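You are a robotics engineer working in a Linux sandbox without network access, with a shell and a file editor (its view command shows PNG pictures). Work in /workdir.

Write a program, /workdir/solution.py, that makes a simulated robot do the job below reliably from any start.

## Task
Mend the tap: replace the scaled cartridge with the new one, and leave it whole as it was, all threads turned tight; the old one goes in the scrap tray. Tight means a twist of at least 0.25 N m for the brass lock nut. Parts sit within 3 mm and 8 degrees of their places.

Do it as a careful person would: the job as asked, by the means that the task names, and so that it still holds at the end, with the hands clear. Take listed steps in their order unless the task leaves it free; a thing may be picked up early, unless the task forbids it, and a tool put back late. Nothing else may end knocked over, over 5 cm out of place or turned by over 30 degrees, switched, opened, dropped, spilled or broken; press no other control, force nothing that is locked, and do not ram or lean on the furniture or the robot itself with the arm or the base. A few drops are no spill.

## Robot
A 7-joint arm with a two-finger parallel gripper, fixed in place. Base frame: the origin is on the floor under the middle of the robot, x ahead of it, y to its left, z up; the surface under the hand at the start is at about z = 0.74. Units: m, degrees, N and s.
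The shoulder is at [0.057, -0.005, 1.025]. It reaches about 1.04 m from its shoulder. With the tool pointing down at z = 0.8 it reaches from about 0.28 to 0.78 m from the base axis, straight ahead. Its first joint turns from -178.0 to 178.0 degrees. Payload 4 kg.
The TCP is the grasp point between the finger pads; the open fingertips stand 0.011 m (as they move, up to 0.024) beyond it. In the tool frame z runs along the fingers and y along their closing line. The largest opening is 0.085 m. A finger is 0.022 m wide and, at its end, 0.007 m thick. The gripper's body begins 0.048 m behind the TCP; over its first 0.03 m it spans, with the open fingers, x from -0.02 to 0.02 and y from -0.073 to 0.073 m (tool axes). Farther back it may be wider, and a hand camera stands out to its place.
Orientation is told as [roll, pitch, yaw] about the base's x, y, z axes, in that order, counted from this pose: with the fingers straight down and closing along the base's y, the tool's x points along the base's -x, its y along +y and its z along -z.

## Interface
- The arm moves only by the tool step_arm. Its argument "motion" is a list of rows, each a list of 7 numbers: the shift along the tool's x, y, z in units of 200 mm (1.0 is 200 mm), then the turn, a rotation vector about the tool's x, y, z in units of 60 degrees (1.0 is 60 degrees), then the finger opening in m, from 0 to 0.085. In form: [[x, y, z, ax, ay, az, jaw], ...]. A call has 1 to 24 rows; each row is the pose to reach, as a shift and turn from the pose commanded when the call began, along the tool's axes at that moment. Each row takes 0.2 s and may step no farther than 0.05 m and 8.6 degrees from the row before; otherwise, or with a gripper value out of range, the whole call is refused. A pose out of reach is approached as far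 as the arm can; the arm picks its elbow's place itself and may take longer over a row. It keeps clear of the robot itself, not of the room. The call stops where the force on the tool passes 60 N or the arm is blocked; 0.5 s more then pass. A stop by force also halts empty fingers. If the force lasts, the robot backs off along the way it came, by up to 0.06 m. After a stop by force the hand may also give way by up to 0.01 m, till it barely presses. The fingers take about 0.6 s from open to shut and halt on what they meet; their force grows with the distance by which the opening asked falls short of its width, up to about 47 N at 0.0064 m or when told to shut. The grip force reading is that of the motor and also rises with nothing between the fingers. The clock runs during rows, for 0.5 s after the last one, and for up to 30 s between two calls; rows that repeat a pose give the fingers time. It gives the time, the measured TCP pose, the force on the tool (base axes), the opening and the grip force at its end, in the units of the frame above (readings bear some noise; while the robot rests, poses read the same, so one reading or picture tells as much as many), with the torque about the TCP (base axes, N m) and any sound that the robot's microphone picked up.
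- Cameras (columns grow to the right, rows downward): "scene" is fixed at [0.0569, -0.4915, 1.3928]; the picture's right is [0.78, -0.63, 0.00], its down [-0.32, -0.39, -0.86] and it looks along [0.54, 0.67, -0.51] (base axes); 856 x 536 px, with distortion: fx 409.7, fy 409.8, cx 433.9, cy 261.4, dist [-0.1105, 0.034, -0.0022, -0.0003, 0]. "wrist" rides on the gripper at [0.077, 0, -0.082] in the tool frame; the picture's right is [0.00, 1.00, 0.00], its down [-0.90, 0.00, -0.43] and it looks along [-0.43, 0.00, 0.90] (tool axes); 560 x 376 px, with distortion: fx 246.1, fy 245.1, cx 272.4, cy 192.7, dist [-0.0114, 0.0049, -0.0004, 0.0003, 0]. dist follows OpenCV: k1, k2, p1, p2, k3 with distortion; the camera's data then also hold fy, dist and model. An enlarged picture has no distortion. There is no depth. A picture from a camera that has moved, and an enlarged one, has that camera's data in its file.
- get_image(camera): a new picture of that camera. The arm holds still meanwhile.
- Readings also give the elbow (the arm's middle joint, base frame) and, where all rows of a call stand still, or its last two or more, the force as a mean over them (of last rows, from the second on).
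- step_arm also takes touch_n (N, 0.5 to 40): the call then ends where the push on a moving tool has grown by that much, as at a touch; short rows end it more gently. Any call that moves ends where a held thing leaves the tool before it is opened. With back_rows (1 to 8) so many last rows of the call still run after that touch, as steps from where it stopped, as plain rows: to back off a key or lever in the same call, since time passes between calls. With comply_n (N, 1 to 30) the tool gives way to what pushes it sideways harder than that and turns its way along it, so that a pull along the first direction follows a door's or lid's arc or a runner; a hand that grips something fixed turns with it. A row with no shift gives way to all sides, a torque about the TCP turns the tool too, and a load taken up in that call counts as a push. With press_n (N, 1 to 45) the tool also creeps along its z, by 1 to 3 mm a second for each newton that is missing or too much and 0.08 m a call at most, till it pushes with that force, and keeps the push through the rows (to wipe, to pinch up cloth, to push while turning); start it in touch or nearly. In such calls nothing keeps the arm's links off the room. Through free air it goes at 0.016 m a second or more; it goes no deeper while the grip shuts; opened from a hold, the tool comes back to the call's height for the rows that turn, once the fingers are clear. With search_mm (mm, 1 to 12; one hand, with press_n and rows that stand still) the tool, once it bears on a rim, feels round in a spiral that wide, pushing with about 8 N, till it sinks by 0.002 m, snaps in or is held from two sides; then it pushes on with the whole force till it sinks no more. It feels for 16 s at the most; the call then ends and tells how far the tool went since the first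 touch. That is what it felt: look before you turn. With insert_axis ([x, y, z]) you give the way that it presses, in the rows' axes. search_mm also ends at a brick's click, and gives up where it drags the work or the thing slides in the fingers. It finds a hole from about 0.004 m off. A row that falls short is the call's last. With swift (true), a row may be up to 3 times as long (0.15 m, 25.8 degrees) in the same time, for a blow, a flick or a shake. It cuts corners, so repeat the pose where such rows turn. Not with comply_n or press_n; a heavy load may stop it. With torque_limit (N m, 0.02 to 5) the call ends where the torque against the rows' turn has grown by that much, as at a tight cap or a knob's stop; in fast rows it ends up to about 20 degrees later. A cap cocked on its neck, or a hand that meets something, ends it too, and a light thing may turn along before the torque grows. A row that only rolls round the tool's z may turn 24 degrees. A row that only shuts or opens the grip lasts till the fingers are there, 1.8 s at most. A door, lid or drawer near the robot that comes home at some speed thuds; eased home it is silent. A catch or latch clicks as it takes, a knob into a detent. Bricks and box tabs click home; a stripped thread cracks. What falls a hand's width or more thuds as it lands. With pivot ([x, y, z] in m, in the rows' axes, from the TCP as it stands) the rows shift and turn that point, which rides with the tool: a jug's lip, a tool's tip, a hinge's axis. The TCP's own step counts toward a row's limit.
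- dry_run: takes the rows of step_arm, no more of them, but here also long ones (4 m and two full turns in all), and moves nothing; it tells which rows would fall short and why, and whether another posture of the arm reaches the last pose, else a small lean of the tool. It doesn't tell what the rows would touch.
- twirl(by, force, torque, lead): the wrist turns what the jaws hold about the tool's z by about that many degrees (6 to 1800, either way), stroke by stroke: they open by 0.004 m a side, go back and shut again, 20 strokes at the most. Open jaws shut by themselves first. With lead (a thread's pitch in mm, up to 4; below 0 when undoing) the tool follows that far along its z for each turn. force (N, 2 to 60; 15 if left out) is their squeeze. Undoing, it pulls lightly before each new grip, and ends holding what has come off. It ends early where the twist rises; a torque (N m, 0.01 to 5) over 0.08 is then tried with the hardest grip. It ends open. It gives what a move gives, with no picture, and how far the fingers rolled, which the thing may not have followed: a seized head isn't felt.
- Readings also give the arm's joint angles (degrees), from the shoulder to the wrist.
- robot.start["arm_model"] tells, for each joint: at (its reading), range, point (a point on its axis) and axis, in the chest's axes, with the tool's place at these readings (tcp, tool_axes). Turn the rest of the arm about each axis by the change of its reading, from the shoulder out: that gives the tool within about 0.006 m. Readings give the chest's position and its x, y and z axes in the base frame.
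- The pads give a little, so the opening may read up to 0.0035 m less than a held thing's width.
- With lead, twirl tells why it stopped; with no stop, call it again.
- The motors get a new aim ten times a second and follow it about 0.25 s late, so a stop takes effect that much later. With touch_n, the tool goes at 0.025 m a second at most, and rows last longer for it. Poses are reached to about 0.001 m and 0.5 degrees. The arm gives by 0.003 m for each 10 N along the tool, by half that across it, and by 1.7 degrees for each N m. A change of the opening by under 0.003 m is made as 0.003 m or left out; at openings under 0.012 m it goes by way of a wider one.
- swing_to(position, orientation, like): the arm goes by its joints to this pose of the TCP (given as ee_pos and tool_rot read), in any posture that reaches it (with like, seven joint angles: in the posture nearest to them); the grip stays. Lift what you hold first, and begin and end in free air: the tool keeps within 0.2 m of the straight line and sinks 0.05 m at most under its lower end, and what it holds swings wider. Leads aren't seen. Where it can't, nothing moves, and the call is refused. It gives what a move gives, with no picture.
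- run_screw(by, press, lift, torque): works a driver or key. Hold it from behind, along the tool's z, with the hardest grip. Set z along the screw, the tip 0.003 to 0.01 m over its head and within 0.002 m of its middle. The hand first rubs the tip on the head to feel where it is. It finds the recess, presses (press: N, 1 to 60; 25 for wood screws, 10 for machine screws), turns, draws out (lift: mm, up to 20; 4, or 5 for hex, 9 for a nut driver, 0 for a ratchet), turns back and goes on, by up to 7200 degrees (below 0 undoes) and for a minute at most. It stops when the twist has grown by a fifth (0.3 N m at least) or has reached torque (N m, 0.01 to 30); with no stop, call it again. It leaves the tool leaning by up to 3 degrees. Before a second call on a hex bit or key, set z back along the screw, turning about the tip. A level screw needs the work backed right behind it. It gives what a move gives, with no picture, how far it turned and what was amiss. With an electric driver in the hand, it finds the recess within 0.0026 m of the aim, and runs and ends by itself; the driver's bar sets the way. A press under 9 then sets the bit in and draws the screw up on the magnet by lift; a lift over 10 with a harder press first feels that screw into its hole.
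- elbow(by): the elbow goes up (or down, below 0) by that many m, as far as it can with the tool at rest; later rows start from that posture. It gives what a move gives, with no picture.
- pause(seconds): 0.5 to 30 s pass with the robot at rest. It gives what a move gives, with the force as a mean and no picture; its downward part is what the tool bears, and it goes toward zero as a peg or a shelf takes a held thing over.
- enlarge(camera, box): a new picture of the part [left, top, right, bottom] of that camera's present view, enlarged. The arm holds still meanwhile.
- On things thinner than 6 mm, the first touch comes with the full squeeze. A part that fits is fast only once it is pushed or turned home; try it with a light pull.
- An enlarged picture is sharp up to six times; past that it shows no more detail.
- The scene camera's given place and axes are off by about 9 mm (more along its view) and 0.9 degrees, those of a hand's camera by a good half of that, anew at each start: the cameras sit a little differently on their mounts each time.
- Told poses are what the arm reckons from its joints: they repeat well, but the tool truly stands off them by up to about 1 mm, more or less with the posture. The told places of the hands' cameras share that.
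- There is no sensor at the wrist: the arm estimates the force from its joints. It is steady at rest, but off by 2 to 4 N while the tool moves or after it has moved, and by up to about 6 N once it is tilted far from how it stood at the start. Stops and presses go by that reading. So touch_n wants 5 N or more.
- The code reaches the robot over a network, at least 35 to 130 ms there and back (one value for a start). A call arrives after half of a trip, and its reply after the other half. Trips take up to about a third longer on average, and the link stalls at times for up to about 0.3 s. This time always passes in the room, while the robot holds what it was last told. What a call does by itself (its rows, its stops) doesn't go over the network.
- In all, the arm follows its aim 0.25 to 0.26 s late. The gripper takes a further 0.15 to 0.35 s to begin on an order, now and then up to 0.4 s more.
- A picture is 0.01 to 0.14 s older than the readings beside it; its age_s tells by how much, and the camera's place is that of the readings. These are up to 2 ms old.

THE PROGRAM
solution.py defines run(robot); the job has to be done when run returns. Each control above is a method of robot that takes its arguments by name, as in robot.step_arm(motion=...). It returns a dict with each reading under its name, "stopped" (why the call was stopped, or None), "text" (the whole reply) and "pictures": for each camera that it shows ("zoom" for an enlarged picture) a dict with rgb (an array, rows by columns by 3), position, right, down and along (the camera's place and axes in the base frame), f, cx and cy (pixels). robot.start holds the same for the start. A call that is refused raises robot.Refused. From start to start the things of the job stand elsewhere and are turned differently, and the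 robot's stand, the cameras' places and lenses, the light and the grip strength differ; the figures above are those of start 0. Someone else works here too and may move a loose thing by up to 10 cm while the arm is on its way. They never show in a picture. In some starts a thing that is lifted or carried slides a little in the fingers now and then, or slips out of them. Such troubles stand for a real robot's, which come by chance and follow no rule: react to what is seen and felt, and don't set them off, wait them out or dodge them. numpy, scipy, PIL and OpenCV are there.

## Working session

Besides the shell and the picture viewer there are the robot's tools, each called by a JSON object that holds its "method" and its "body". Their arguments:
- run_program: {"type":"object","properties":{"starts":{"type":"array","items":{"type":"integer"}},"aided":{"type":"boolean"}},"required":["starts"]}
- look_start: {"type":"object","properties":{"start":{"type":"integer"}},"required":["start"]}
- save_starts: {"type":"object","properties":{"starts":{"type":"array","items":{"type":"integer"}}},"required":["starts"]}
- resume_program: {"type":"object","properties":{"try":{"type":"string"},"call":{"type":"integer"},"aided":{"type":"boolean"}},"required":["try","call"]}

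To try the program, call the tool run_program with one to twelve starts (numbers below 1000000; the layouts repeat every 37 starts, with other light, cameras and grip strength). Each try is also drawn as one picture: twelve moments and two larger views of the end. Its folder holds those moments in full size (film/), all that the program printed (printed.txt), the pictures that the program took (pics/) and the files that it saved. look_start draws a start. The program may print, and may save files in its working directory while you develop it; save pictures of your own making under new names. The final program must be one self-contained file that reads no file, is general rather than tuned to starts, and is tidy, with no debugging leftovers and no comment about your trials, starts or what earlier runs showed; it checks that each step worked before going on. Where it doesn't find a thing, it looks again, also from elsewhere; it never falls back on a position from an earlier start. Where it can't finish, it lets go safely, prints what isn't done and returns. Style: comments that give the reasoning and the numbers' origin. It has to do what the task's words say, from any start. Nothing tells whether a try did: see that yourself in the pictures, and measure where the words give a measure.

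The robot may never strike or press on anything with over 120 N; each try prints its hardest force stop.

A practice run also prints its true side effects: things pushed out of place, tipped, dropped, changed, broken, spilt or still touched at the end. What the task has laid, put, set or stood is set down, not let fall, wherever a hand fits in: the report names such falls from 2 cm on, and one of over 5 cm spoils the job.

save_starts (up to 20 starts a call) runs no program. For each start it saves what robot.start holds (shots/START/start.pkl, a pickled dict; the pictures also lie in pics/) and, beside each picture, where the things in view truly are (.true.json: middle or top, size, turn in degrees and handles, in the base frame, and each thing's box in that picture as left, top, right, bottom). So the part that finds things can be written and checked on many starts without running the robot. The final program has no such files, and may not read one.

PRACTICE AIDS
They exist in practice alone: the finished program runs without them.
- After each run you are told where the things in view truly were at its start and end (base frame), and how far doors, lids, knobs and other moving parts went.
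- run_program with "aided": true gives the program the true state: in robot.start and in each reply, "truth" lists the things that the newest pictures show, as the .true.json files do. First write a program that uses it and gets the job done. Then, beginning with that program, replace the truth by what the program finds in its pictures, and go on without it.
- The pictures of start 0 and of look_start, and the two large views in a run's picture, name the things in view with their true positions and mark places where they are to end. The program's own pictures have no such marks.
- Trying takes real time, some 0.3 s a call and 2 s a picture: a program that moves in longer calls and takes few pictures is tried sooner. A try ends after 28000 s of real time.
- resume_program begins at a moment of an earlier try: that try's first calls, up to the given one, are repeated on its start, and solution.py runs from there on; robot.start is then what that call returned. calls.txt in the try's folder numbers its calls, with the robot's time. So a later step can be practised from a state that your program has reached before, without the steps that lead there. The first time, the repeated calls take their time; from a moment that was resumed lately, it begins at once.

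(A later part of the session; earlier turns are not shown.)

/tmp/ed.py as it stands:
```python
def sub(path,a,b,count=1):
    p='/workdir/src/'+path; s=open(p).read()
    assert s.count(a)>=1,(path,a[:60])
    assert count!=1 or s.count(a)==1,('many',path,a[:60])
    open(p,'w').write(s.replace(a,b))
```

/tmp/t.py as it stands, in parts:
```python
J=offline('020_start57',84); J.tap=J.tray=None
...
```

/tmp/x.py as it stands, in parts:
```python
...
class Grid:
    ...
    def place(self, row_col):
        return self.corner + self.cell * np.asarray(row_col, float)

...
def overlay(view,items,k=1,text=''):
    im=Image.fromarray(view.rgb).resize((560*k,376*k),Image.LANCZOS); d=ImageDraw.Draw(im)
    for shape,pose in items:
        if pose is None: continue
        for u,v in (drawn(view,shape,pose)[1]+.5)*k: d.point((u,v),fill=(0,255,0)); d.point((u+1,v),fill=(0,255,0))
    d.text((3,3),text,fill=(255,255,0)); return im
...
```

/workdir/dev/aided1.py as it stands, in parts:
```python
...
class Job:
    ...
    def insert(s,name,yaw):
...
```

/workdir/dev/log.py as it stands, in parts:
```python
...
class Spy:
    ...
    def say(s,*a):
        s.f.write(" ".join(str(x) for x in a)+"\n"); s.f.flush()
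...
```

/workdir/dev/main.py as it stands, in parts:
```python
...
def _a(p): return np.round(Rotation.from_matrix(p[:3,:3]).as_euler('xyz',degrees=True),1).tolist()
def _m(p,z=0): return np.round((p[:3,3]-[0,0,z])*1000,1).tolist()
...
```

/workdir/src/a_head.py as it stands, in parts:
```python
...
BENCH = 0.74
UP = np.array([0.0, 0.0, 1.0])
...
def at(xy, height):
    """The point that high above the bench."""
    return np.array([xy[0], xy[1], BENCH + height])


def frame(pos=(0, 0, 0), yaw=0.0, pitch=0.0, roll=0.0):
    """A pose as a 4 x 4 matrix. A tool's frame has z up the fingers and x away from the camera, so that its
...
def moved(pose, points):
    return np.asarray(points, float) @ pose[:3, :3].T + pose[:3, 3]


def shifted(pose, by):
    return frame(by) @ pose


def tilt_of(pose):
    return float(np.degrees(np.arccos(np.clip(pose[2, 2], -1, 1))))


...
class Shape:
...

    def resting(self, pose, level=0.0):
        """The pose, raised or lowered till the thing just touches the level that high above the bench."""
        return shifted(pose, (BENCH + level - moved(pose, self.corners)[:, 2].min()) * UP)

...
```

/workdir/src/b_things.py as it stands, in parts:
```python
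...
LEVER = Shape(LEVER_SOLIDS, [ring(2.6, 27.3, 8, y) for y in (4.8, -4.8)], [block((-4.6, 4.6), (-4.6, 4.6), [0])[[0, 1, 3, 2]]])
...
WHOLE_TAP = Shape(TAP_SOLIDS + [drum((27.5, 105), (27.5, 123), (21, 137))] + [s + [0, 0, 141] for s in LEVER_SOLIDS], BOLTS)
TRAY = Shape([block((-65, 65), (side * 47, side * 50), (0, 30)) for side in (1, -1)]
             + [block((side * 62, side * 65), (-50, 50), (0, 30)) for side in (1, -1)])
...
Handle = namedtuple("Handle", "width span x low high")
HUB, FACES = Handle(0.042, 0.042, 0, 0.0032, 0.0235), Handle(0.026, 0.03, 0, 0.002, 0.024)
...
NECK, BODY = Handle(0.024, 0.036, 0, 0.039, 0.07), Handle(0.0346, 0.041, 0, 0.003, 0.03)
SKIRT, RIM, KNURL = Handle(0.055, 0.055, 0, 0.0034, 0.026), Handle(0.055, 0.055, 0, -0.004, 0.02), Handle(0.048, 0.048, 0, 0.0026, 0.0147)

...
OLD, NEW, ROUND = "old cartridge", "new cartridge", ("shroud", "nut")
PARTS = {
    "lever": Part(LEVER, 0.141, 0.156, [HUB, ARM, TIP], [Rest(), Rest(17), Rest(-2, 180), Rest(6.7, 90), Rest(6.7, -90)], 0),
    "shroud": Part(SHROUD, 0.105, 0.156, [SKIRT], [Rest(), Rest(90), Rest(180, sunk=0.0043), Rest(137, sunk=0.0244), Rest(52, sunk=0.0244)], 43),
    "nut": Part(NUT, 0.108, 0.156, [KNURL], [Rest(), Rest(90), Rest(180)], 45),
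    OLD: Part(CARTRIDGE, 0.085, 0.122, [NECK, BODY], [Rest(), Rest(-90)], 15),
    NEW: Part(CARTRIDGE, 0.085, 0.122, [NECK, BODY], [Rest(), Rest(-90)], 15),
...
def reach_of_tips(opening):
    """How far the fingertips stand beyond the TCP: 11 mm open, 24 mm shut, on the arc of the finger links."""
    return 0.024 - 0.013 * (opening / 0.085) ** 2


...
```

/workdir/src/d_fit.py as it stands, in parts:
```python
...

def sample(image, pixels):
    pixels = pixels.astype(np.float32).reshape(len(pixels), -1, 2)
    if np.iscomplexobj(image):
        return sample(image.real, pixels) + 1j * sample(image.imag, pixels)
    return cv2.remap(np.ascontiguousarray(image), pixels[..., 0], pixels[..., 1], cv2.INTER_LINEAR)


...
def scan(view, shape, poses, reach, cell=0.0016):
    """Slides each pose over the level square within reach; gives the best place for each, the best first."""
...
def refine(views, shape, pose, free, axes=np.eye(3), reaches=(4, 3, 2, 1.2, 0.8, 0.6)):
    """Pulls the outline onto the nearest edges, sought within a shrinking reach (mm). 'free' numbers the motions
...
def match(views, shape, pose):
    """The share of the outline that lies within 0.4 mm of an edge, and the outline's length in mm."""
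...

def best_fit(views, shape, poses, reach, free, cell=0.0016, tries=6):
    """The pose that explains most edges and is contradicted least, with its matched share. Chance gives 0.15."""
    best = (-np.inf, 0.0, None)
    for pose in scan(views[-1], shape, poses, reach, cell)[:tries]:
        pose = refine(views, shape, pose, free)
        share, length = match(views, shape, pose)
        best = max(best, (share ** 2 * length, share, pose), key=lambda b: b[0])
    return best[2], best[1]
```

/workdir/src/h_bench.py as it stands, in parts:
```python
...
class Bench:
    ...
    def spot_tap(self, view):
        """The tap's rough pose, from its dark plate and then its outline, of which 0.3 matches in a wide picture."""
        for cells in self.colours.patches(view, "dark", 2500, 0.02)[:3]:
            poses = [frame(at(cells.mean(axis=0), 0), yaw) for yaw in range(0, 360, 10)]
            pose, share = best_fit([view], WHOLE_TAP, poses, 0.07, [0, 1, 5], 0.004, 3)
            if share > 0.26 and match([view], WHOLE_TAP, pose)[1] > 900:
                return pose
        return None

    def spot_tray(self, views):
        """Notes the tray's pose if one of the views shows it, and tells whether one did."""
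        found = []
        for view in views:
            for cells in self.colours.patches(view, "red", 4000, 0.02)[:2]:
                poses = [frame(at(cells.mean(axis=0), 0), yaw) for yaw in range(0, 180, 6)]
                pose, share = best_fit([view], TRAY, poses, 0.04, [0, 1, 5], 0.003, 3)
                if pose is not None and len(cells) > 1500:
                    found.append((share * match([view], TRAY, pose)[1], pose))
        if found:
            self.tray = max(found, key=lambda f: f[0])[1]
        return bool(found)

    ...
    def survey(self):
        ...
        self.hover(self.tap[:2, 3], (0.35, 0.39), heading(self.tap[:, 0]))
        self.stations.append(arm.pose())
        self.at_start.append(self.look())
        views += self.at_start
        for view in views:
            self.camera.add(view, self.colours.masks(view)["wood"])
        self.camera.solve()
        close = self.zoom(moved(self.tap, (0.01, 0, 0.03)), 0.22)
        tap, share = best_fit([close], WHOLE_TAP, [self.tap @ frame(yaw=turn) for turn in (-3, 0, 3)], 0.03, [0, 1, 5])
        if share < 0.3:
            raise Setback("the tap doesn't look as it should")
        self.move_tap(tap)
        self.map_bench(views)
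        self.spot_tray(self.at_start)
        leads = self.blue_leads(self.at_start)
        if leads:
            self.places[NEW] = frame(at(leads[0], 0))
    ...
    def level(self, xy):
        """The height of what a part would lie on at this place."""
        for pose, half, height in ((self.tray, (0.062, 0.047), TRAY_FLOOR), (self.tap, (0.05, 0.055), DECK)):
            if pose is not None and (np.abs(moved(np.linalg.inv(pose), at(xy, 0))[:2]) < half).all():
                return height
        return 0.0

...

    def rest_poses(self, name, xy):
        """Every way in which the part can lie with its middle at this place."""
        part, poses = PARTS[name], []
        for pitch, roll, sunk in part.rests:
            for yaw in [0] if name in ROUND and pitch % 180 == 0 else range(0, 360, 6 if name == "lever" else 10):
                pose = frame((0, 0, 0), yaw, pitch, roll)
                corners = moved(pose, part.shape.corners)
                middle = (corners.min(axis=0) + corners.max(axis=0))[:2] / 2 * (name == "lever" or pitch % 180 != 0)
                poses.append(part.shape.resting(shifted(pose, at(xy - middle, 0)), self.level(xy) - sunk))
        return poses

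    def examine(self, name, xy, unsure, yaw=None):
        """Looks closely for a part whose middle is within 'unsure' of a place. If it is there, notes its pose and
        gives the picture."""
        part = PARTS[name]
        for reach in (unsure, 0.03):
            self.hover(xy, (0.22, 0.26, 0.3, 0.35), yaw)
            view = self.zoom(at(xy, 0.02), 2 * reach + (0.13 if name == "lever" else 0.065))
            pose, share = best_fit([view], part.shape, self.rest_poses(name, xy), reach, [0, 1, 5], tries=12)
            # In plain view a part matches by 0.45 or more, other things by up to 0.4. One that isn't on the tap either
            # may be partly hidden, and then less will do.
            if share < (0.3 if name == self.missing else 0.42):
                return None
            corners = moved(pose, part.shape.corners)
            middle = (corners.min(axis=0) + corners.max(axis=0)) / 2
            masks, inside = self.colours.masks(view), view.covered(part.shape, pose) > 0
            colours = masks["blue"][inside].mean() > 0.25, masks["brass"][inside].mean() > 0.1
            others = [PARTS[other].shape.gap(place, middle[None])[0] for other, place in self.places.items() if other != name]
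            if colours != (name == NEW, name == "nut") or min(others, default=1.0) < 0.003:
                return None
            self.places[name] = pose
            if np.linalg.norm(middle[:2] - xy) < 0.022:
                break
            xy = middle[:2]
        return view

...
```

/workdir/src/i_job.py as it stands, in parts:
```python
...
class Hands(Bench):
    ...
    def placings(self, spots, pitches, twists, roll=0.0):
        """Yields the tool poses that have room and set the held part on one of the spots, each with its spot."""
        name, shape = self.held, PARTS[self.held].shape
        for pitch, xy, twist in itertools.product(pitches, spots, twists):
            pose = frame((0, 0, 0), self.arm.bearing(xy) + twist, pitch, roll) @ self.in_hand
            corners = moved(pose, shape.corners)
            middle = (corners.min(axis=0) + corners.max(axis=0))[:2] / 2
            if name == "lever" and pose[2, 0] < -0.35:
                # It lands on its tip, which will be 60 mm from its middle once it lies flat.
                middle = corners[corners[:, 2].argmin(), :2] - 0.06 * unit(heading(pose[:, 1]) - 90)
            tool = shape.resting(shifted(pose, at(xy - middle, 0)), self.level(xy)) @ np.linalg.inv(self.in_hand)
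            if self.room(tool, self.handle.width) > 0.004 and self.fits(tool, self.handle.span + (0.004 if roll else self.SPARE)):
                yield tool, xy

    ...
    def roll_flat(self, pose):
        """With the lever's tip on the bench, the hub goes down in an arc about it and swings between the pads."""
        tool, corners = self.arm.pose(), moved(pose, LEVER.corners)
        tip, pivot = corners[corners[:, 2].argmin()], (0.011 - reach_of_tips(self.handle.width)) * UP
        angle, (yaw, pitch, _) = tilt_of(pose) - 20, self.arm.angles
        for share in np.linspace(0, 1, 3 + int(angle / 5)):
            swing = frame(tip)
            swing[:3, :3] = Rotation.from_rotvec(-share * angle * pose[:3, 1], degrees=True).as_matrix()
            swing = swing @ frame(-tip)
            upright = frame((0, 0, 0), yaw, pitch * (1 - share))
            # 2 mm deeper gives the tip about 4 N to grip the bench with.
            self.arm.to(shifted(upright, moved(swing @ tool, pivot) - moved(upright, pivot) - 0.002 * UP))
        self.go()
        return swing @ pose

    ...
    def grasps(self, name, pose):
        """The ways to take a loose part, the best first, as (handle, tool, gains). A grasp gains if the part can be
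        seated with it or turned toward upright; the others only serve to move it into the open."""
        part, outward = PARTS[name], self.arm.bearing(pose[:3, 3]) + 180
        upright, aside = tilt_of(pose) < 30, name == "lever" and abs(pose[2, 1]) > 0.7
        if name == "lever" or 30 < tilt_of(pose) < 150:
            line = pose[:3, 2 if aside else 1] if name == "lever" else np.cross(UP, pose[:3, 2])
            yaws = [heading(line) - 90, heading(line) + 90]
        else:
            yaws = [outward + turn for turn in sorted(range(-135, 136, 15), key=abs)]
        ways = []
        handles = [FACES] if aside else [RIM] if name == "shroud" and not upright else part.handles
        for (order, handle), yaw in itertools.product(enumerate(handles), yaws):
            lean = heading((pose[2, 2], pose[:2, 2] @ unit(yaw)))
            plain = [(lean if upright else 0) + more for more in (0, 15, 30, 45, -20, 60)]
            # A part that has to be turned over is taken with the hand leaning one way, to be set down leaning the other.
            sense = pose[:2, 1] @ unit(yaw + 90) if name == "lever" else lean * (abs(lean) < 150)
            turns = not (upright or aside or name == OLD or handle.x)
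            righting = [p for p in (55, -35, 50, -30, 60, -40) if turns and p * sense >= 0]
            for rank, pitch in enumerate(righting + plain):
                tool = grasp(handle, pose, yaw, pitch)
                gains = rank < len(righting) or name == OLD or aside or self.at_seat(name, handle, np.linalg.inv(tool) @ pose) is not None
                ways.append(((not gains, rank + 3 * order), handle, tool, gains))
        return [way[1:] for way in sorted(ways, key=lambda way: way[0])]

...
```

```bash
cd /workdir && sed -n 300,600p src/i_job.py; for f in dev/mk.sh dev/main.py dev/full.py dev/e_flip.py dev/log.py dev/lib.py dev/x.sh dev/ed.py dev/lg.sh dev/sk.sh dev/s2.sh dev/pm.py; do echo "### $f"; cat $f; done
```

```text
    def over_tap(self, z):
        """The TCP's place at this z that has the held part on the tap's axis."""
        offset = self.arm.pose()[:3, :3] @ moved(self.in_hand, self.handle_point())
        return np.r_[self.tap[:2, 3] - offset[:2], z]

    def regrip_nut(self, twist, turned):
        """Lets go of the nut, turns back to this twist and grips again; 'turned' is how far it is from tight."""
        arm = self.arm
        pose = shifted(self.seat("nut"), np.clip(turned, 0, THREAD) / 360 * PITCH * UP)
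        arm.to(np.r_[self.tap[:2, 3], arm.here()[2]])
        self.release(pose)
        arm.to(grasp(self.handle, pose, arm.bearing(arm.pos) + twist, 0), turn=22.0).wait(1)
        self.go()
        self.grip("nut", self.handle, pose)
        self.centre()

    def unscrew(self):
        """Strokes of 290 degrees under a pull of about 7 N, till the nut follows the pull."""
        arm = self.arm
        for stroke in range(1, 7):
            low = arm.here()[2]
            arm.to(np.r_[self.tap[:2, 3], low + 0.004]).to(yaw=arm.bearing(arm.pos) + 325, turn=22.0)
            self.go()
            if arm.here()[2] > low + 0.003:
                arm.to(np.r_[self.tap[:2, 3], low + 0.009], step=0.003).wait(1)
                self.go()
                if arm.here()[2] > low + 0.007:
                    return True
            self.regrip_nut(35, 290 * stroke)
        return False

    def screw(self):
        """Strokes under a light push till the twist rises. Tells whether that came at the thread's end and stayed."""
        arm, turned = self.arm, 0.0
        while turned < THREAD + 450:
            start = arm.angles[0]
            end = arm.bearing(arm.pos) + 35
            arm.to(np.r_[self.tap[:2, 3], arm.here()[2] - 0.003])
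            self.go()
            # Fast rows overshoot a stop, so the last of the thread is taken slowly.
            arm.to(yaw=np.clip(start - (THREAD - 70 - turned), end, start), turn=22.0).to(yaw=end, turn=5.0)
            stopped = self.go(torque_limit=TIGHT)
            turned += start - arm.angles[0]
            if stopped:
                # A true stop comes again at once; the reading's noise does not.
                start = arm.angles[0]
                arm.to(yaw=start - 12, turn=1.5).wait(1)
                if self.go(torque_limit=TIGHT):
                    return turned > THREAD - 120
                turned += 12
            self.regrip_nut(325, THREAD - turned)
        return False

    def lift_off(self, name):
        """Frees a part from the tap and lifts it clear."""
        arm = self.arm
        self.grip_on_tap(name, 35 if name == "nut" else 90)
        low = arm.here()[2]
        if not (self.unscrew() if name == "nut" else self.strain(1, 45, lambda: arm.here()[2] > low + 0.008)):
            arm.to(self.over_tap(arm.here()[2]))
            self.release(self.seat(name))
            raise Setback(f"the {name} doesn't come off")
        self.lift_clear()

    def lift_clear(self):
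        arm, part = self.arm, PARTS[self.held]
        foot = (tool_frame(arm.reading) @ self.in_hand)[2, 3]
        arm.to(self.over_tap(arm.here()[2] + max(0.0, BENCH + part.entry + 0.008 - foot)), step=0.01).wait(1)
        self.go()
        self.regard()

    def locate(self, name):
        """Gives a picture of a loose part. One that isn't on the bench may have fallen back onto the tap."""
        if self.on_tap(name):
            return None
        view = self.find(name)
        if not view:
            self.places[name] = self.seat(name)
        return view

    def take_off(self, name):
        if not self.locate(name):
            self.lift_off(name)
            self.park()

    def scrap(self):
        """Puts the old cartridge into the tray, and looks that it is in."""
        view = self.locate(OLD)
        if view and self.in_tray():
            return
        if view:
            self.pick(OLD, view)
            self.regard()
        else:
            self.lift_off(OLD)
        if not self.see_tray():
            raise Setback("the scrap tray is nowhere to be seen")
        spots = [moved(self.tray, (x, y, 0))[:2] for x, y in ((0, 0), (0.03, 0), (-0.03, 0), (0, 0.015), (0, -0.015))]
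        flat = min((wrap(rest - self.lean()) for rest in (0, 90, -90)), key=abs)
        twists = sorted(range(60, 301, 30), key=lambda t: abs(t - 180))
        # For a far tray the hand leans; up to 30 degrees the cartridge drops back onto its foot.
        tool, _ = next(self.placings(spots, [flat + more for more in (0, 8, 16, 24, 32)], twists), (None, None))
        if tool is None:
            raise Setback("the hand can't reach into the tray")
        self.release(self.touch_down(tool))
        self.rise(0.05)
        if not (self.find(OLD) and self.in_tray()):
            raise Setback("the old cartridge isn't in the tray")

    def see_tray(self):
        if self.tray is not None:
            self.hover(self.tray[:2, 3] - 0.03 * unit(self.arm.bearing(self.tray[:3, 3])), (0.27, 0.31, 0.35))
            if self.spot_tray([self.look()]):
                return True
        return any(self.spot_tray([self.view_from(station)]) for station in self.stations)

    def in_tray(self):
        """Checked against a new picture, since someone may have moved the tray."""
        self.spot_tray([self.look()])
        return all(self.level(moved(self.places[OLD], height * UP)[:2]) == TRAY_FLOOR for height in (0.0, 0.06))

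    def lower_onto_tap(self, name, tool):
        """Lowers the part by touch. On a rim it feels round for the hole, and then turns a little for key or square."""
        arm = self.arm

        def high():
            # The nut stays on top of its thread, and the push fits stop up to 4 mm above their seats.
            return arm.here()[2] - tool[2, 3] > (0.0075 if name == "nut" else 0.0055)

        arm.to(shifted(tool, -0.004 * UP), step=0.005)
        self.go(touch_n=7)
        if high():
            arm.wait(3)
            self.go(press_n=10, search_mm=3)
            arm.sync()
        if high() and name in (NEW, "lever"):
            yaw = arm.angles[0]
            for turn in (6, -6):
                if high():
                    arm.to(arm.here() - 0.005 * UP).to(yaw=yaw + turn, turn=2.0).to(yaw=yaw, turn=3.0)
                    arm.to(np.r_[arm.pos[:2], tool[2, 3] - 0.003], step=0.005)
                    self.go(touch_n=7)
        if high():
            self.lift_clear()
            raise Setback(f"the {name} doesn't go on")

    def press_home(self, name):
        """Smooth pads slide at 25 N, so the fingertips press from above. Tells whether the part is home."""
        arm = self.arm
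        # Shut fingers meet the hub or the stem; 30 mm apart they meet the shroud beside its hole.
        opening, top, limit = {"lever": (0.0, 0.026, 50), "shroud": (0.03, 0.0324, 50), NEW: (0.0, 0.0705, 15)}[name]
        tool = frame(moved(self.seat(name), (top + reach_of_tips(opening)) * UP), arm.angles[0])
        arm.to(shifted(tool, 0.014 * UP), step=0.015).wait(1)
        self.go()
        arm.to(jaw=opening).wait(1)
        self.go()
        arm.to(shifted(tool, -0.004 * UP), step=0.004)
        touched = self.go(touch_n=6)
        snapped = "snap" in arm.heard or (touched and self.strain(-1, limit, lambda: "snap" in arm.heard))
        arm.to(np.r_[self.tap[:2, 3], arm.here()[2] - 0.002], step=0.01).wait(1)
        self.go()
        excess = arm.here()[2] - tool[2, 3]
        self.note(None, (name, 'press', snapped, excess), None)
        arm.to(shifted(tool, 0.02 * UP), step=0.015)
        self.go()
        return touched and abs(excess) < 0.0028 and (snapped or name == NEW or self.holds_fast(name))

    def holds_fast(self, name):
        """A light pull of about 6 N, which a part that is only stuck on follows."""
        arm = self.arm
        self.grip_on_tap(name, 180)
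        low = arm.here()[2]
        loose = self.strain(1, 7, lambda: arm.here()[2] > low + 0.0015)
        arm.to(self.over_tap(low), step=0.004)
        self.release(self.seat(name))
        return not loose

    def bring(self, name):
        """Brings a part over the tap, square in the fingers, and gives the tool's pose that will seat it."""
        part = PARTS[name]
        for _ in range(7):
            view = self.locate(name)
            if view:
                self.pick(name, view)
                self.regard()
            else:
                self.lift_off(name)
            tool = self.at_seat(name, self.handle, self.in_hand) if view else None
            if tool is not None:
                self.travel(self.raised(tool, tool[2, 3] + part.entry - part.seat + 0.013))
                self.regard()
                tool = self.at_seat(name, self.handle, self.in_hand)
            if tool is not None:
                return tool
            self.park()
        raise Setback(f"the {name} can't be brought square into the fingers")

    def put_on(self, name):
        arm, part, tool = self.arm, PARTS[name], self.bring(name)
        # Nut and shroud pass the stem with 8 mm to spare, so they need to feel only from the neck down.
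        arm.to(shifted(tool, (0.034 if name in ROUND else part.entry - part.seat + 0.004) * UP), step=0.01).wait(2)
        self.go()
        self.lower_onto_tap(name, tool)
        done = self.screw() if name == "nut" else "snap" in arm.heard
        self.release(self.seat(name))
        if name != "nut":
            done = self.press_home(name) or done
        self.rise(0.03)
        if not done:
            raise Setback(f"the {name} isn't home")

    def inspect(self):
        """Clears the hand away and checks from above that the lever sits as it did."""
        self.travel(self.stations[-1], 0.085)
        view = self.zoom(moved(self.seat("lever"), (0.035, 0, 0.02)), 0.15)
        pose = refine([view], LEVER, self.seat("lever"), [0, 1, 5])
        off = np.linalg.inv(self.seat("lever")) @ pose
        self.note(view, match([view], LEVER, pose), off)
        if match([view], LEVER, pose)[0] < 0.25 or np.linalg.norm(off[:3, 3]) > 0.003 or abs(heading(off[:, 0])) > 6:
            raise Setback("the lever doesn't sit as it did")

    def recover(self):
        """Brings the hand back to free air, empty, and looks whether the loose parts are still where they were."""
        arm = self.arm
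        arm.queue = []
        arm.sync()
        if self.held and np.linalg.norm((tool_frame(arm.reading) @ self.in_hand - self.seat(self.held))[:3, 3]) < 0.008:
            self.release(self.seat(self.held))
        self.rise(0.03 if self.held else 0.05)
        if self.held:
            self.regard()
            self.park()
        for name in self.loose() if self.inland else []:
            self.find(name)

    def attempt(self, step, *names):
        for _ in range(8):
            try:
                step(*names)
                return True
            except Setback as setback:
                print(f"Setback: {setback}.")
            for _ in range(3):
                try:
                    self.recover()
                    break
                except Setback as setback:
                    print(f"Setback: {setback}.")
        return False

    def note(self, view, score, change):
        pass

    def mend(self):
        steps = [("find the tap", self.survey)]
        steps += [(f"take the {name} off", self.take_off, name) for name in ("lever", "shroud", "nut")]
        steps += [("put the old cartridge in the tray", self.scrap)]
        steps += [(f"put the {name} on", self.put_on, name) for name in (NEW, "nut", "shroud", "lever")]
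        steps += [("check the tap", self.inspect)]
        for index, (_, *step) in enumerate(steps):
            if not self.attempt(*step):
                print("Not done: " + "; ".join(left[0] for left in steps[index:]) + ".")
                return
        print("The tap is mended, and the old cartridge is in the tray.")


### dev/mk.sh
#!/bin/bash
cd /workdir; cat src/[a-y]_*.py dev/log.py "$@" > solution.py; python3 -m py_compile solution.py && python3 -m pyflakes solution.py 2>/dev/null; wc -l solution.py
### dev/main.py
import warnings; warnings.filterwarnings("ignore",message="Gimbal")
def _a(p): return np.round(Rotation.from_matrix(p[:3,:3]).as_euler('xyz',degrees=True),1).tolist()
def _m(p,z=0): return np.round((p[:3,3]-[0,0,z])*1000,1).tolist()
def spy_on(robot):
    import builtins
    spy=Spy(robot); g=globals(); bf=g['best_fit']
    def best(views,shape,*a,**k):
        p,s=bf(views,shape,*a,**k); nm=[n for n,v in g.items() if v is shape][0]
        spy.say('   fit',nm,round(s,2),*((_m(p,BENCH),_a(p),int(match(views,shape,p)[1])) if p is not None else ())); return p,s
    g['best_fit']=best
    def note(self,view,score,change):
        f=sys._getframe(1).f_code.co_name
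        spy.say('   note',f,[round(float(x),4) if isinstance(x,(float,np.floating)) else x for x in score if np.ndim(x)==0],*((_m(change),_a(change)) if change is not None else ()))
        if self.held and spy.truth: spy.tell({OLD:'scaled'}.get(self.held,self.held))
    Job.note=note
    def pr(*a): spy.say('>>>',*a); builtins.print(f'[{spy.n}]',*a)
    g['print']=pr
    run_=Arm.run
    return spy
def keep_state(job,spy):
    """State after every attempt, for resumed runs."""
    att=job.attempt
    def attempt(*a):
        r=att(*a); spy.say('=== done',a[0].__name__,*a[1:],r,'tap',_m(job.tap,BENCH) if job.tap is not None else None)
        if a[0].__name__=='survey' and r:
            st=dict(err=job.camera.error,in_tool=job.camera.in_tool,wood=job.colours.wood,at_start=[(v.picture,v.opening) for v in job.at_start],stations=job.stations,
                    grid=(job.inland[0].corner,job.inland[0].cell),inland=job.inland[1],leaflet=job.leaflet,first=job.latest.picture,shoulder=job.arm.shoulder,
                    start={k:v for k,v in spy.start.items() if k not in('pictures','truth')})
            pickle.dump(st,open('state_survey.pkl','wb')); spy.say('   leaflet',job.leaflet is not None and (_m(job.leaflet,BENCH),_a(job.leaflet)),'cam',_m(job.camera.error),_a(job.camera.error),'new',job.places.get(NEW,np.eye(4))[:2,3])
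        pickle.dump({k:getattr(job,k) for k in('tap','tray','places')},open(f'state_{spy.n:03d}.pkl','wb'))
        return r
    job.attempt=attempt
def revive(spy,folder,n,now=True):
    """A Job as it was after call n of an earlier try."""
    st=pickle.load(open(f'/workdir/runs/{folder}/state_survey.pkl','rb')); real=spy.start
    spy.start=dict(st['start'],pictures={'wrist':st['first']}); job=Job(spy); spy.start=real
    job.camera.error=st['err']; job.colours.wood=st['wood']; job.stations=st['stations']; job.leaflet=st['leaflet']
    job.at_start=[View(p,job.camera,o) for p,o in st['at_start']]
    g=Grid((0,0),0.7,st['grid'][1]); g=Grid(st['grid'][0]-g.corner,0.7,g.cell); job.inland=(g,st['inland'])
    job.__dict__.update(pickle.load(open(f'/workdir/runs/{folder}/state_{n:03d}.pkl','rb')))
    if now:
        job.arm.reading=real if 'ee_pos' in real else spy.pause(seconds=0.5); job.arm.sync(); job.arm.jaw=0.0 if job.held else min(0.085,job.arm.reading['opening'])
    return job
def guarded(spy,f):
    import traceback
    try: f()
    except Exception as e:
        spy.say(traceback.format_exc()); print('CRASH',repr(e)[:200])
### dev/full.py
def run(robot):
    spy=spy_on(robot); job=Job(spy); keep_state(job,spy); guarded(spy,job.mend)
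### dev/e_flip.py
def run(robot):
    spy=spy_on(robot); job=Job(spy); keep_state(job,spy); guarded(spy,lambda: test(job,spy))
def tumble(job,spy,name,rng):
    """Leaves the part in some odd pose on the open bench."""
    arm=job.arm; view=job.find(name)
    if not view: raise Setback('monkey: lost')
    pose=job.places[name]; h=PARTS[name].handles[0]; out=arm.bearing(pose[:3,3])+180
    yaws=[heading(pose[:,0])] if name=='lever' else [out+t for t in (0,30,-30,60,-60)]
    ways=[grasp(h,pose,y,p) for p in (-35,-25,-10,0) for y in yaws]
    ways=[t for t in ways if job.fits(t,h.span+0.018,0.006)] if tilt_of(pose)<30 else []
    if not ways: job.pick(name,view)
    else:
        tool=ways[0]; job.travel(job.above(tool,moved(pose,PARTS[name].shape.corners)[:,2].max()+0.012),h.span+0.018); job.reach_down(tool); job.grip(name,h,pose); job.rise(0.03)
    shape=PARTS[name].shape; spots=[s for s in job.spots()[:25]]; spots.sort(key=lambda s:-np.linalg.norm(s-arm.shoulder[:2]))
    tool=next(job.placings(spots,(72,65,58),(120,240,90,270,150,210,180)),(None,))[0]
    if tool is None: raise Setback('monkey: no room')
    if name=='lever':
        pose=job.touch_down(tool); tool=arm.pose(); corners=moved(pose,LEVER.corners)
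        tip,pivot=corners[corners[:,2].argmin()],(0.011-reach_of_tips(job.handle.width))*UP
        angle,(yaw,pitch,_)=tilt_of(pose)-150,arm.angles
        for share in np.linspace(0,1,12):
            swing=frame(tip); swing[:3,:3]=Rotation.from_rotvec(-share*angle*pose[:3,1],degrees=True).as_matrix(); swing=swing@frame(-tip)
            up=frame((0,0,0),yaw,pitch-(pitch-50)*share); arm.to(shifted(up,moved(swing@tool,pivot)-moved(up,pivot)-0.002*UP))
        job.go()
    else: job.travel(job.raised(tool,tool[2,3]+rng.choice([0.003,0.012,0.04])))
    job.held=None; arm.to(jaw=0.085).wait(3); job.go(); job.rise(0.08)
def square(job,spy,name):
    for _ in range(7):
        view=job.find(name); spy.tell({OLD:'scaled'}.get(name,name))
        if not view: raise Setback('not found')
        job.pick(name,view); job.regard()
        ok=job.at_seat(name,job.handle,job.in_hand) is not None
        spy.say('   square?',ok,'lean',round(job.lean()),job.handle.width)
        job.park()
        if ok: return
    raise Setback('never square')
def test(job,spy):
    rng=np.random.default_rng(int(abs(spy.start['ee_pos'][0])*1e5))
    job.attempt(job.survey); job.attempt(job.take_off,'lever')
    job.attempt(job.take_off,'shroud'); names=PLAN
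    for name in names:
        if name in('shroud','nut') and job.on_tap(name): job.attempt(job.take_off,name)
        spy.say('##### tumble',name)
        try: tumble(job,spy,name,rng)
        except Setback as s: print('monkey',s); job.recover()
        n=spy.n; ok=False
        for k in range(2):
            try: square(job,spy,name); ok=True; break
            except Setback as s:
                print('Setback',s)
                try: job.recover()
                except Setback as s: print('Setback in recover',s)
        print('RESULT',name,ok,spy.n-n,'calls'); pickle.dump({k:getattr(job,k) for k in('tap','tray','places')},open(f'state_{spy.n:03d}.pkl','wb'))
        if job.held or name not in job.places: return
PLAN=['lever','nut','shroud']
### dev/log.py


# ---------------------------------------------------------------- development only
import pickle, sys
class Spy:
    """Logs every call and keeps every picture."""
    def __init__(s, robot):
        s.r=robot; s.start=robot.start; s.Refused=robot.Refused; s.n=0; s.tag=''; s.truth={}; s.f=open('log.txt','w'); s.last=robot.start
        s.keep(robot.start,'start')
    def say(s,*a):
        s.f.write(" ".join(str(x) for x in a)+"\n"); s.f.flush()
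    def keep(s,r,name):
        for t in r.get('truth') or []:
            if 'centre' in t: s.truth[t['name']]=t
        if r['pictures']:
            pics={k:v for k,v in r['pictures'].items() if k!='scene' or name!='start'}
            pickle.dump(dict(pictures=pics,truth=r.get('truth'),reading={k:v for k,v in s.last.items() if k not in('pictures','truth')}),open(f'p{s.n:03d}_{name}.pkl','wb'))
    def __getattr__(s,name):
        def call(**kw):
            r=getattr(s.r,name)(**kw); s.n+=1
            tag=[]; f=sys._getframe(1)
            while f and len(tag)<2:
                if f.f_code.co_name not in('run','call','look','zoom','grip','release','<lambda>','<module>','send','go','attempt','mend','travel','view_from','<listcomp>','<genexpr>'): tag.append(f.f_code.co_name)
                f=f.f_back
            if 'ee_pos' in r:
                s.last=r
                keys=('mean force','time','ee_pos','tool_rot','ft_','opening','grip_force','joint angles','elbow','chest','joints allow')
                x=[l[:110] for l in r['text'].split('\n') if not l.startswith(keys)]
                o={k:v for k,v in kw.items() if k not in('motion','swift')}
                p=r['ee_pos']
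                s.say(s.n,tag[0],f"t{r['time']} n{len(kw.get('motion',[]))} [{p[0]*1e3:.1f} {p[1]*1e3:.1f} {(p[2]-.74)*1e3:.1f}]",r['tool_rot'],'F',r.get('mean force',r['ft_force']),'Tz',r['ft_torque'][2],'op',round(r['opening']*1e3,1),round(r['grip_force']),'q7',round(r['joint angles'][6]),o or '',x or '')
            if name=='dry_run': s.say(s.n,'dry',r['text'][:90]); return r
            s.keep(r,'_'.join(tag[::-1]))
            return r
        return call
    def tell(s,*names):
        for n,t in s.truth.items():
            if any(k in n for k in names): s.say('     T',n,t['centre'],t['yaw'],'tilt',t['tilt'],t['foot_top_z'])
### dev/lib.py

import pickle,glob,time,sys
from PIL import Image,ImageDraw
def load(f): return pickle.load(open(f,'rb'))
class Run:
    def __init__(s,name,cal=(2,4)):
        s.name=name; d=s.raw(0); st=dict(d['reading'],pictures=d['pictures']); s.start=st
        s.cam=Camera(st)
        s.col=Colours(s.view(0))
        for n in (0,)+tuple(cal): v=s.view(n); s.cam.add(v,s.col.masks(v)['wood'])
        s.cam.solve()
    def raw(s,n): return load(glob.glob(f'runs/{s.name}/p{n:03d}_*.pkl')[0])
    def nums(s,tag): return sorted(int(f.split('/p')[-1][:3]) for f in glob.glob(f'runs/{s.name}/p*{tag}*.pkl'))
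    def view(s,n):
        d=s.raw(n); p=d['pictures']; v=View(p.get('zoom') or p['wrist'],s.cam,d['reading']['opening']); v.truth={t['name']:t for t in d['truth'] or []}; v.zoom='zoom' in p; v.n=n; v.reading=d['reading']; return v
def overlay(view,items,k=1,text=''):
    im=Image.fromarray(view.rgb).resize((560*k,376*k),Image.LANCZOS); d=ImageDraw.Draw(im)
    for shape,pose in items:
        if pose is None: continue
        for u,v in (drawn(view,shape,pose)[1]+.5)*k: d.point((u,v),fill=(0,255,0)); d.point((u+1,v),fill=(0,255,0))
    d.text((3,3),text,fill=(255,255,0)); return im
def sheet(ims,cols,w=560,out='pics/a.png'):
    h=w*ims[0].size[1]//ims[0].size[0]; W=Image.new('RGB',(cols*w,-(-len(ims)//cols)*h))
    for k,i in enumerate(ims): W.paste(i.resize((w,h),Image.LANCZOS),(k%cols*w,k//cols*h))
    W.save(out)
def ang(p): return np.round(Rotation.from_matrix(p[:3,:3]).as_euler('xyz',degrees=True),1)
def mm(p): return np.round((p[:3,3]-[0,0,BENCH])*1000,1)
np.set_printoptions(suppress=True,linewidth=200)
class Run10(Run):
    def __init__(s,k):
        s.name=f'010_start{k}'; s.start=load(f'runs/{s.name}/vA.pkl'); s.cam=Camera(s.start); s.T={}
        for n in 'ABC': s.cam.add(s.view(n))
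        s.cam.solve()
    def view(s,n):
        d=load(f'runs/{s.name}/v{n}.pkl'); p=d['pictures']; v=View(p.get('zoom') or p['wrist'],s.cam,0.085); v.truth={t['name']:t for t in d['truth'] or []}; s.T.update(v.truth); v.n=n; return v
class RunS(Run):
    """A run of the full program, with its own calibration."""
    def __init__(s,name):
        s.name=name; d=s.raw(0); s.start=dict(d['reading'],pictures=d['pictures']); s.cam=Camera(s.start); s.st=load(f'runs/{name}/state_survey.pkl'); s.cam.error=s.st['err']
class FakeRobot:
    Refused=RuntimeError
    def __init__(s,st): s.start=st
    def dry_run(s,**k): return {'text':'every row is in reach'}
def offline(folder,n):
    st=load(f'runs/{folder}/state_survey.pkl'); job=Job(FakeRobot(dict(st['start'],pictures={'wrist':st['first']})))
    job.camera.error=st['err']; job.colours.wood=st['wood']; job.stations=st['stations']; job.leaflet=st['leaflet']
    job.at_start=[View(p,job.camera,o) for p,o in st['at_start']]
    g=Grid((0,0),0.7,st['grid'][1]); g=Grid(st['grid'][0]-g.corner,0.7,g.cell); job.inland=(g,st['inland'])
    job.__dict__.update(load(f'runs/{folder}/state_{n:03d}.pkl')); return job
### dev/x.sh
#!/bin/bash
cd /workdir; f=$1; shift; cat src/[a-y]_*.py dev/lib.py $f > /tmp/x.py; python3 /tmp/x.py "$@"
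### dev/ed.py
def sub(path,a,b,count=1):
    p='/workdir/src/'+path; s=open(p).read()
    assert s.count(a)>=1,(path,a[:60])
    assert count!=1 or s.count(a)==1,('many',path,a[:60])
    open(p,'w').write(s.replace(a,b))
### dev/lg.sh
#!/bin/bash
# compact view of a log: dir from to
awk -v a=${2:-0} -v b=${3:-9999} '{ if ($1 ~ /^[0-9]+$/) n=$1; if (n>=a && n<=b) print }' /workdir/runs/$1/log.txt | sed -e "s/, / /g; s/stopped in row/STOP/; s/the force on the tool changed by as much as was asked.*/touch/; s/: the commanded.*//; s/-0\.0\b/0/g; s/\b0\.0\b/0/g; s/chrome //; s/^     T/  T/" | cut -c1-${4:-200}
### dev/sk.sh
#!/bin/bash
# skeleton of a log: only fits, notes, truth, setbacks and chosen steps
dev/lg.sh $1 $2 $3 ${4:-150} | grep -v -e 'fit TRAY' -e '^[0-9]* \(find\|hover\|dry every\|survey\|rise\|regrip_nut\|unscrew\|strain\|grip_on_tap\)' | sed -e "s/ Tz [-0-9.]* / /; s/ q7 [-0-9]* / /; s/{'touch_n': [0-9]*}//; s/ n[0-9]* / /; s/ t[0-9.]* / /"
### dev/s2.sh
#!/bin/bash
dev/sk.sh $1 $2 $3 ${4:-135} | grep -v -e unwind -e 'note pick' -e ' tumble ' | sed -e 's/ F \[[^]]*\]//; s/ \[0\.[0-9]* 0\.[0-9]*\]$//'
### dev/pm.py
import sys,pickle,glob,numpy as np
from PIL import Image,ImageDraw
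# pm.py cols width run:n,n,n ...
cols,w=int(sys.argv[1]),int(sys.argv[2]); h=w*376//560; fs=[]
for a in sys.argv[3:]:
    r,ns=a.split(':')
    fs+=[glob.glob(f'runs/{r}/p{int(n):03d}_*.pkl')[0] for n in ns.split(',')]
W=Image.new('RGB',(cols*w,-(-len(fs)//cols)*h))
for k,f in enumerate(fs):
    c=list(pickle.load(open(f,'rb'))['pictures'].values())[0]
    i=Image.fromarray(c['rgb']).resize((w,h),Image.LANCZOS); ImageDraw.Draw(i).text((3,3),f[5:-4],fill=(255,255,0)); W.paste(i,(k%cols*w,k//cols*h))
W.save('pics/a.png')
```

```bash
cd /workdir && cat /tmp/t.py; time dev/x.sh /tmp/t.py 2>&1 | tail -60
```

```text
J=offline('020_start57',84); J.tap=J.tray=None
for run,lo,hi in (('020_start57',36,60),('020_start6',38,48),('020_start69',36,46),('020_start6',72,82),('020_start13',34,44)):
  R=RunS(run)
  for n in [n for n in R.nums('examine') if lo<=n<=hi]:
    v=R.view(n); T=[t for k,t in v.truth.items() if 'lever' in k]
    if not T: continue
    xy=v.on_level([[280,188]],0.02)[0]; t0=time.time()
    p,s=best_fit([v],LEVER,J.rest_poses('lever',xy),0.05,[0,1,5],tries=12); print(run,n,T[0]['tilt'],round(tilt_of(p)),round(s,2),round(time.time()-t0,1))
def trial(J,name,pose):
    for k in range(6):
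        J.places[name]=pose; t0=time.time(); way=J.way_to(name)
        if not way: print('  no way'); return
        h,t,_=way; J.held,J.handle,J.in_hand=name,h,np.linalg.inv(t)@pose; del J.places[name]; J.arm.pos=t[:3,3]; J.arm.angles=J.arm.state(t)[3:]
        if J.at_seat(name,h,J.in_hand) is not None: print('  square after',k); J.held=None; return
        got=[]; J.touch_down=lambda tool:(got.append(tool),1/0)
        try: J.park()
        except ZeroDivisionError: pass
        pose=got[0]@J.in_hand; print('  take',h.width,round(ang(t)[1]),round(J.arm.twist(t)),'put',mm(got[0])[:2],round(ang(got[0])[1]),round(J.arm.twist(got[0])),'tilt',round(tilt_of(pose)),round(time.time()-t0,1),'s'); J.held=None
        if tilt_of(pose)<(105 if name=='lever' else 50):
            yaw=heading(pose[:,1])-90; xy=pose[:2,3]-(0.09*unit(yaw) if name=='lever' and tilt_of(pose)>60 else 0); pose=frame(at(xy,0),yaw)
for run,n,name in (('020_start4',113,'lever'),('020_start4',276,'shroud'),('020_start4',366,'nut'),('020_start13',48,'lever'),('020_start13',349,'nut')):
    J=offline(run,n); print(run,name); trial(J,name,J.places[name])
020_start57 47 177 178 0.67 2.9
020_start57 59 177 178 0.7 2.8
020_start6 48 177 178 0.67 2.7
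020_start69 46 0 178 0.58 2.7
020_start6 82 90 90 0.54 3.3
020_start13 44 0 17 0.52 3.0
020_start4 lever
  take 0.042 -35 136 put [ -58.9 -533.2] 70 121 tilt 77 0.2 s
  square after 1
020_start4 shroud
  take 0.055 0 180 put [  16.2 -380.2] 0 121 tilt 90 0.2 s
  take 0.055 55 120 put [  25.7 -375.8] 55 120 tilt 90 3.5 s
  take 0.055 55 120 put [  25.7 -375.8] 55 120 tilt 90 3.4 s
  take 0.055 55 120 put [  25.7 -375.8] 55 120 tilt 90 3.8 s
  take 0.055 55 120 put [  25.7 -375.8] 55 120 tilt 90 3.7 s
  take 0.055 55 120 put [  25.7 -375.8] 55 120 tilt 90 3.6 s
020_start4 nut
  take 0.048 55 134 put [ 221.6 -344.4] -35 92 tilt 90 0.2 s
  take 0.048 55 88 put [ 229.8 -340.1] -35 91 tilt 0 0.1 s
  square after 2
020_start13 lever
  take 0.022 15 301 put [ 607.3 -187.5] 15 123 tilt 0 0.3 s
  square after 1
020_start13 nut
  square after 0
real	0m38.664s
user	0m55.307s
sys	0m0.261s
```

```bash
cd /workdir && cat > /tmp/e.py <<'EOF'
import sys; sys.path.insert(0,'dev')
from ed import sub
sub('b_things.py','SKIRT, RIM, KNURL = Handle(0.055, 0.055, 0, 0.0034, 0.026), Handle(0.055, 0.055, 0, -0.004, 0.02), Handle(0.048, 0.048, 0, 0.0026, 0.0147)',
 'SKIRT, KNURL = Handle(0.055, 0.055, 0, 0.0034, 0.021), Handle(0.048, 0.048, 0, 0.0026, 0.0147)')
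sub('i_job.py','''        handles = [FACES] if aside else [RIM] if name == "shroud" and not upright else part.handles
        for (order, handle), yaw in itertools.product(enumerate(handles), yaws):''','''        for (order, handle), yaw in itertools.product(enumerate([FACES] if aside else part.handles), yaws):''')
sub('d_fit.py','''def best_fit(views, shape, poses, reach, free, cell=0.0016, tries=6):
    """The pose that explains most edges and is contradicted least, with its matched share. Chance gives 0.15."""
    best = (-np.inf, 0.0, None)
    for pose in scan(views[-1], shape, poses, reach, cell)[:tries]:
        pose = refine(views, shape, pose, free)
        share, length = match(views, shape, pose)
        best = max(best, (share ** 2 * length, share, pose), key=lambda b: b[0])
    return best[2], best[1]
''','''def best_fit(view, shape, families, reach, cell=0.0016, tries=4):
    """Of the best few poses of each family, slid and turned on their level, the one that explains most edges and is
    contradicted least. Gives the pose, its matched share (chance gives 0.15) and its outline's length."""
    fits = [(None, 0.0, 0.0)]
    for poses in families:
        for pose in scan(view, shape, poses, reach, cell)[:tries]:
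            pose = refine([view], shape, pose, LEVEL)
            fits.append((pose, *match([view], shape, pose)))
    return max(fits, key=lambda fit: fit[1] ** 2 * fit[2])
''')
sub('d_fit.py','def sample(image, pixels):','''LEVEL = [0, 1, 5]  # the motions of a thing that lies on the bench, as refine() numbers them


def sample(image, pixels):''')
sub('h_bench.py','''            pose, share = best_fit([view], WHOLE_TAP, poses, 0.07, [0, 1, 5], 0.004, 3)
            if share > 0.26 and match([view], WHOLE_TAP, pose)[1] > 900:''','''            pose, share, length = best_fit(view, WHOLE_TAP, [poses], 0.07, 0.004, 3)
            if share > 0.26 and length > 900:''')
sub('h_bench.py','''                pose, share = best_fit([view], TRAY, poses, 0.04, [0, 1, 5], 0.003, 3)
                if pose is not None and len(cells) > 1500:
                    found.append((share * match([view], TRAY, pose)[1], pose))''','''                pose, share, length = best_fit(view, TRAY, [poses], 0.04, 0.003, 3)
                if pose is not None and len(cells) > 1500:
                    found.append((share * length, pose))''')
sub('h_bench.py','''tap, share = best_fit([close], WHOLE_TAP, [self.tap @ frame(yaw=turn) for turn in (-3, 0, 3)], 0.03, [0, 1, 5])''',
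'''tap, share, _ = best_fit(close, WHOLE_TAP, [[self.tap @ frame(yaw=turn) for turn in (-3, 0, 3)]], 0.03)''')
sub('h_bench.py','''    def rest_poses(self, name, xy):
        """Every way in which the part can lie with its middle at this place."""
        part, poses = PARTS[name], []
        for pitch, roll, sunk in part.rests:
            for yaw in [0] if name in ROUND and pitch % 180 == 0 else range(0, 360, 6 if name == "lever" else 10):
                pose = frame((0, 0, 0), yaw, pitch, roll)
                corners = moved(pose, part.shape.corners)
                middle = (corners.min(axis=0) + corners.max(axis=0))[:2] / 2 * (name == "lever" or pitch % 180 != 0)
                poses.append(part.shape.resting(shifted(pose, at(xy - middle, 0)), self.level(xy) - sunk))
        return poses
''','''    def rest_poses(self, name, rest, xy):
        """The poses, all the way round, in which the part lies like this with its middle at this place."""
        shape, on_end, poses = PARTS[name].shape, name != "lever" and rest.pitch % 180 == 0, []
        for yaw in [0] if name in ROUND and on_end else range(0, 360, 6 if name == "lever" else 10):
            pose = frame((0, 0, 0), yaw, rest.pitch, rest.roll)
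            middle = 0.0 if on_end else shape.middle(pose)[:2]
            poses.append(shape.resting(shifted(pose, at(xy - middle, 0)), self.level(xy) - rest.sunk))
        return poses
''')
sub('h_bench.py','''            pose, share = best_fit([view], part.shape, self.rest_poses(name, xy), reach, [0, 1, 5], tries=12)''',
'''            pose, share, _ = best_fit(view, part.shape, [self.rest_poses(name, rest, xy) for rest in part.rests], reach)''')
sub('h_bench.py','''            corners = moved(pose, part.shape.corners)
            middle = (corners.min(axis=0) + corners.max(axis=0)) / 2
''','''            middle = part.shape.middle(pose)
''')
sub('a_head.py','''    def resting(self, pose, level=0.0):''','''    def middle(self, pose):
        corners = moved(pose, self.corners)
        return (corners.min(axis=0) + corners.max(axis=0)) / 2

    def lowest(self, pose):
        corners = moved(pose, self.corners)
        return corners[corners[:, 2].argmin()]

    def resting(self, pose, level=0.0):''')
sub('a_head.py','moved(pose, self.corners)[:, 2].min()) * UP)','self.lowest(pose)[2]) * UP)')
sub('i_job.py','''            corners = moved(pose, shape.corners)
            middle = (corners.min(axis=0) + corners.max(axis=0))[:2] / 2
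''','''            middle = shape.middle(pose)[:2]
''')
sub('i_job.py','middle = corners[corners[:, 2].argmin(), :2] - 0.06','middle = shape.lowest(pose)[:2] - 0.06')
sub('i_job.py','''        tool, corners = self.arm.pose(), moved(pose, LEVER.corners)
        tip, pivot = corners[corners[:, 2].argmin()], (0.011 - reach_of_tips(self.handle.width)) * UP
''','''        tool, tip, pivot = self.arm.pose(), LEVER.lowest(pose), (0.011 - reach_of_tips(self.handle.width)) * UP
''')
sub('i_job.py','[0, 1, 5]','LEVEL',2)
EOF
python3 /tmp/e.py
python3 - <<'EOF'
s=open('/workdir/dev/main.py').read()
s=s.replace('''    def best(views,shape,*a,**k):
        p,s=bf(views,shape,*a,**k); nm=[n for n,v in g.items() if v is shape][0]
        spy.say('   fit',nm,round(s,2),*((_m(p,BENCH),_a(p),int(match(views,shape,p)[1])) if p is not None else ())); return p,s''','''    def best(view,shape,*a,**k):
        p,s,l=bf(view,shape,*a,**k); nm=[n for n,v in g.items() if v is shape][0]
        spy.say('   fit',nm,round(s,2),*((_m(p,BENCH),_a(p),int(l)) if p is not None else ())); return p,s,l''')
open('/workdir/dev/main.py','w').write(s)
s=open('/tmp/t.py').read()
s=s.replace("p,s=best_fit([v],LEVER,J.rest_poses('lever',xy),0.05,[0,1,5],tries=12); print(run,n,T[0]['tilt'],round(tilt_of(p)),round(s,2),round(time.time()-t0,1))",
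"p,s,l=best_fit(v,LEVER,[J.rest_poses('lever',r,xy) for r in PARTS['lever'].rests],0.05); print(run,n,T[0]['tilt'],round(tilt_of(p)),round(s,2),round(time.time()-t0,1),[tuple(np.round(best_fit(v,LEVER,[J.rest_poses('lever',r,xy)],0.05)[1:],2).tolist()) for r in PARTS['lever'].rests]); ims.append(overlay(v,[(LEVER,p)]))")
s='ims=[]\n'+s+'\nsheet(ims,3)\n'
open('/tmp/t.py','w').write(s)
EOF
time dev/x.sh /tmp/t.py 2>&1 | tail -60
```

```text
020_start57 47 177 178 0.66 3.1 [(0.46, 517.01), (0.54, 527.45), (0.66, 432.72), (0.33, 521.53), (0.43, 449.8)]
020_start57 59 177 178 0.7 3.2 [(0.43, 469.6), (0.48, 429.89), (0.7, 403.51), (0.25, 342.94), (0.28, 412.96)]
020_start6 48 177 178 0.67 3.3 [(0.45, 515.48), (0.53, 553.69), (0.67, 438.47), (0.31, 533.37), (0.28, 361.85)]
020_start69 46 0 178 0.57 2.8 [(0.5, 507.33), (0.45, 517.15), (0.57, 466.55), (0.28, 466.4), (0.32, 454.22)]
020_start6 82 90 90 0.54 3.5 [(0.23, 554.26), (0.23, 595.86), (0.26, 461.78), (0.4, 417.88), (0.54, 416.63)]
020_start13 44 0 17 0.52 2.8 [(0.39, 570.44), (0.52, 572.84), (0.5, 507.09), (0.25, 355.04), (0.34, 467.36)]
020_start4 lever
  take 0.042 -35 136 put [ -58.9 -533.2] 70 121 tilt 77 0.2 s
  square after 1
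020_start4 shroud
  take 0.055 0 180 put [  22.9 -377.1] 0 120 tilt 90 0.2 s
  take 0.055 55 119 put [  18.4 -380. ] -35 121 tilt 0 0.1 s
  square after 2
020_start4 nut
  take 0.048 55 134 put [ 221.6 -344.4] -35 92 tilt 90 0.2 s
  take 0.048 55 88 put [ 229.8 -340.1] -35 91 tilt 0 0.1 s
  square after 2
020_start13 lever
  take 0.022 15 301 put [ 607.3 -187.5] 15 123 tilt 0 0.3 s
  square after 1
020_start13 nut
  square after 0
real	0m41.266s
user	1m18.506s
sys	0m0.191s
```

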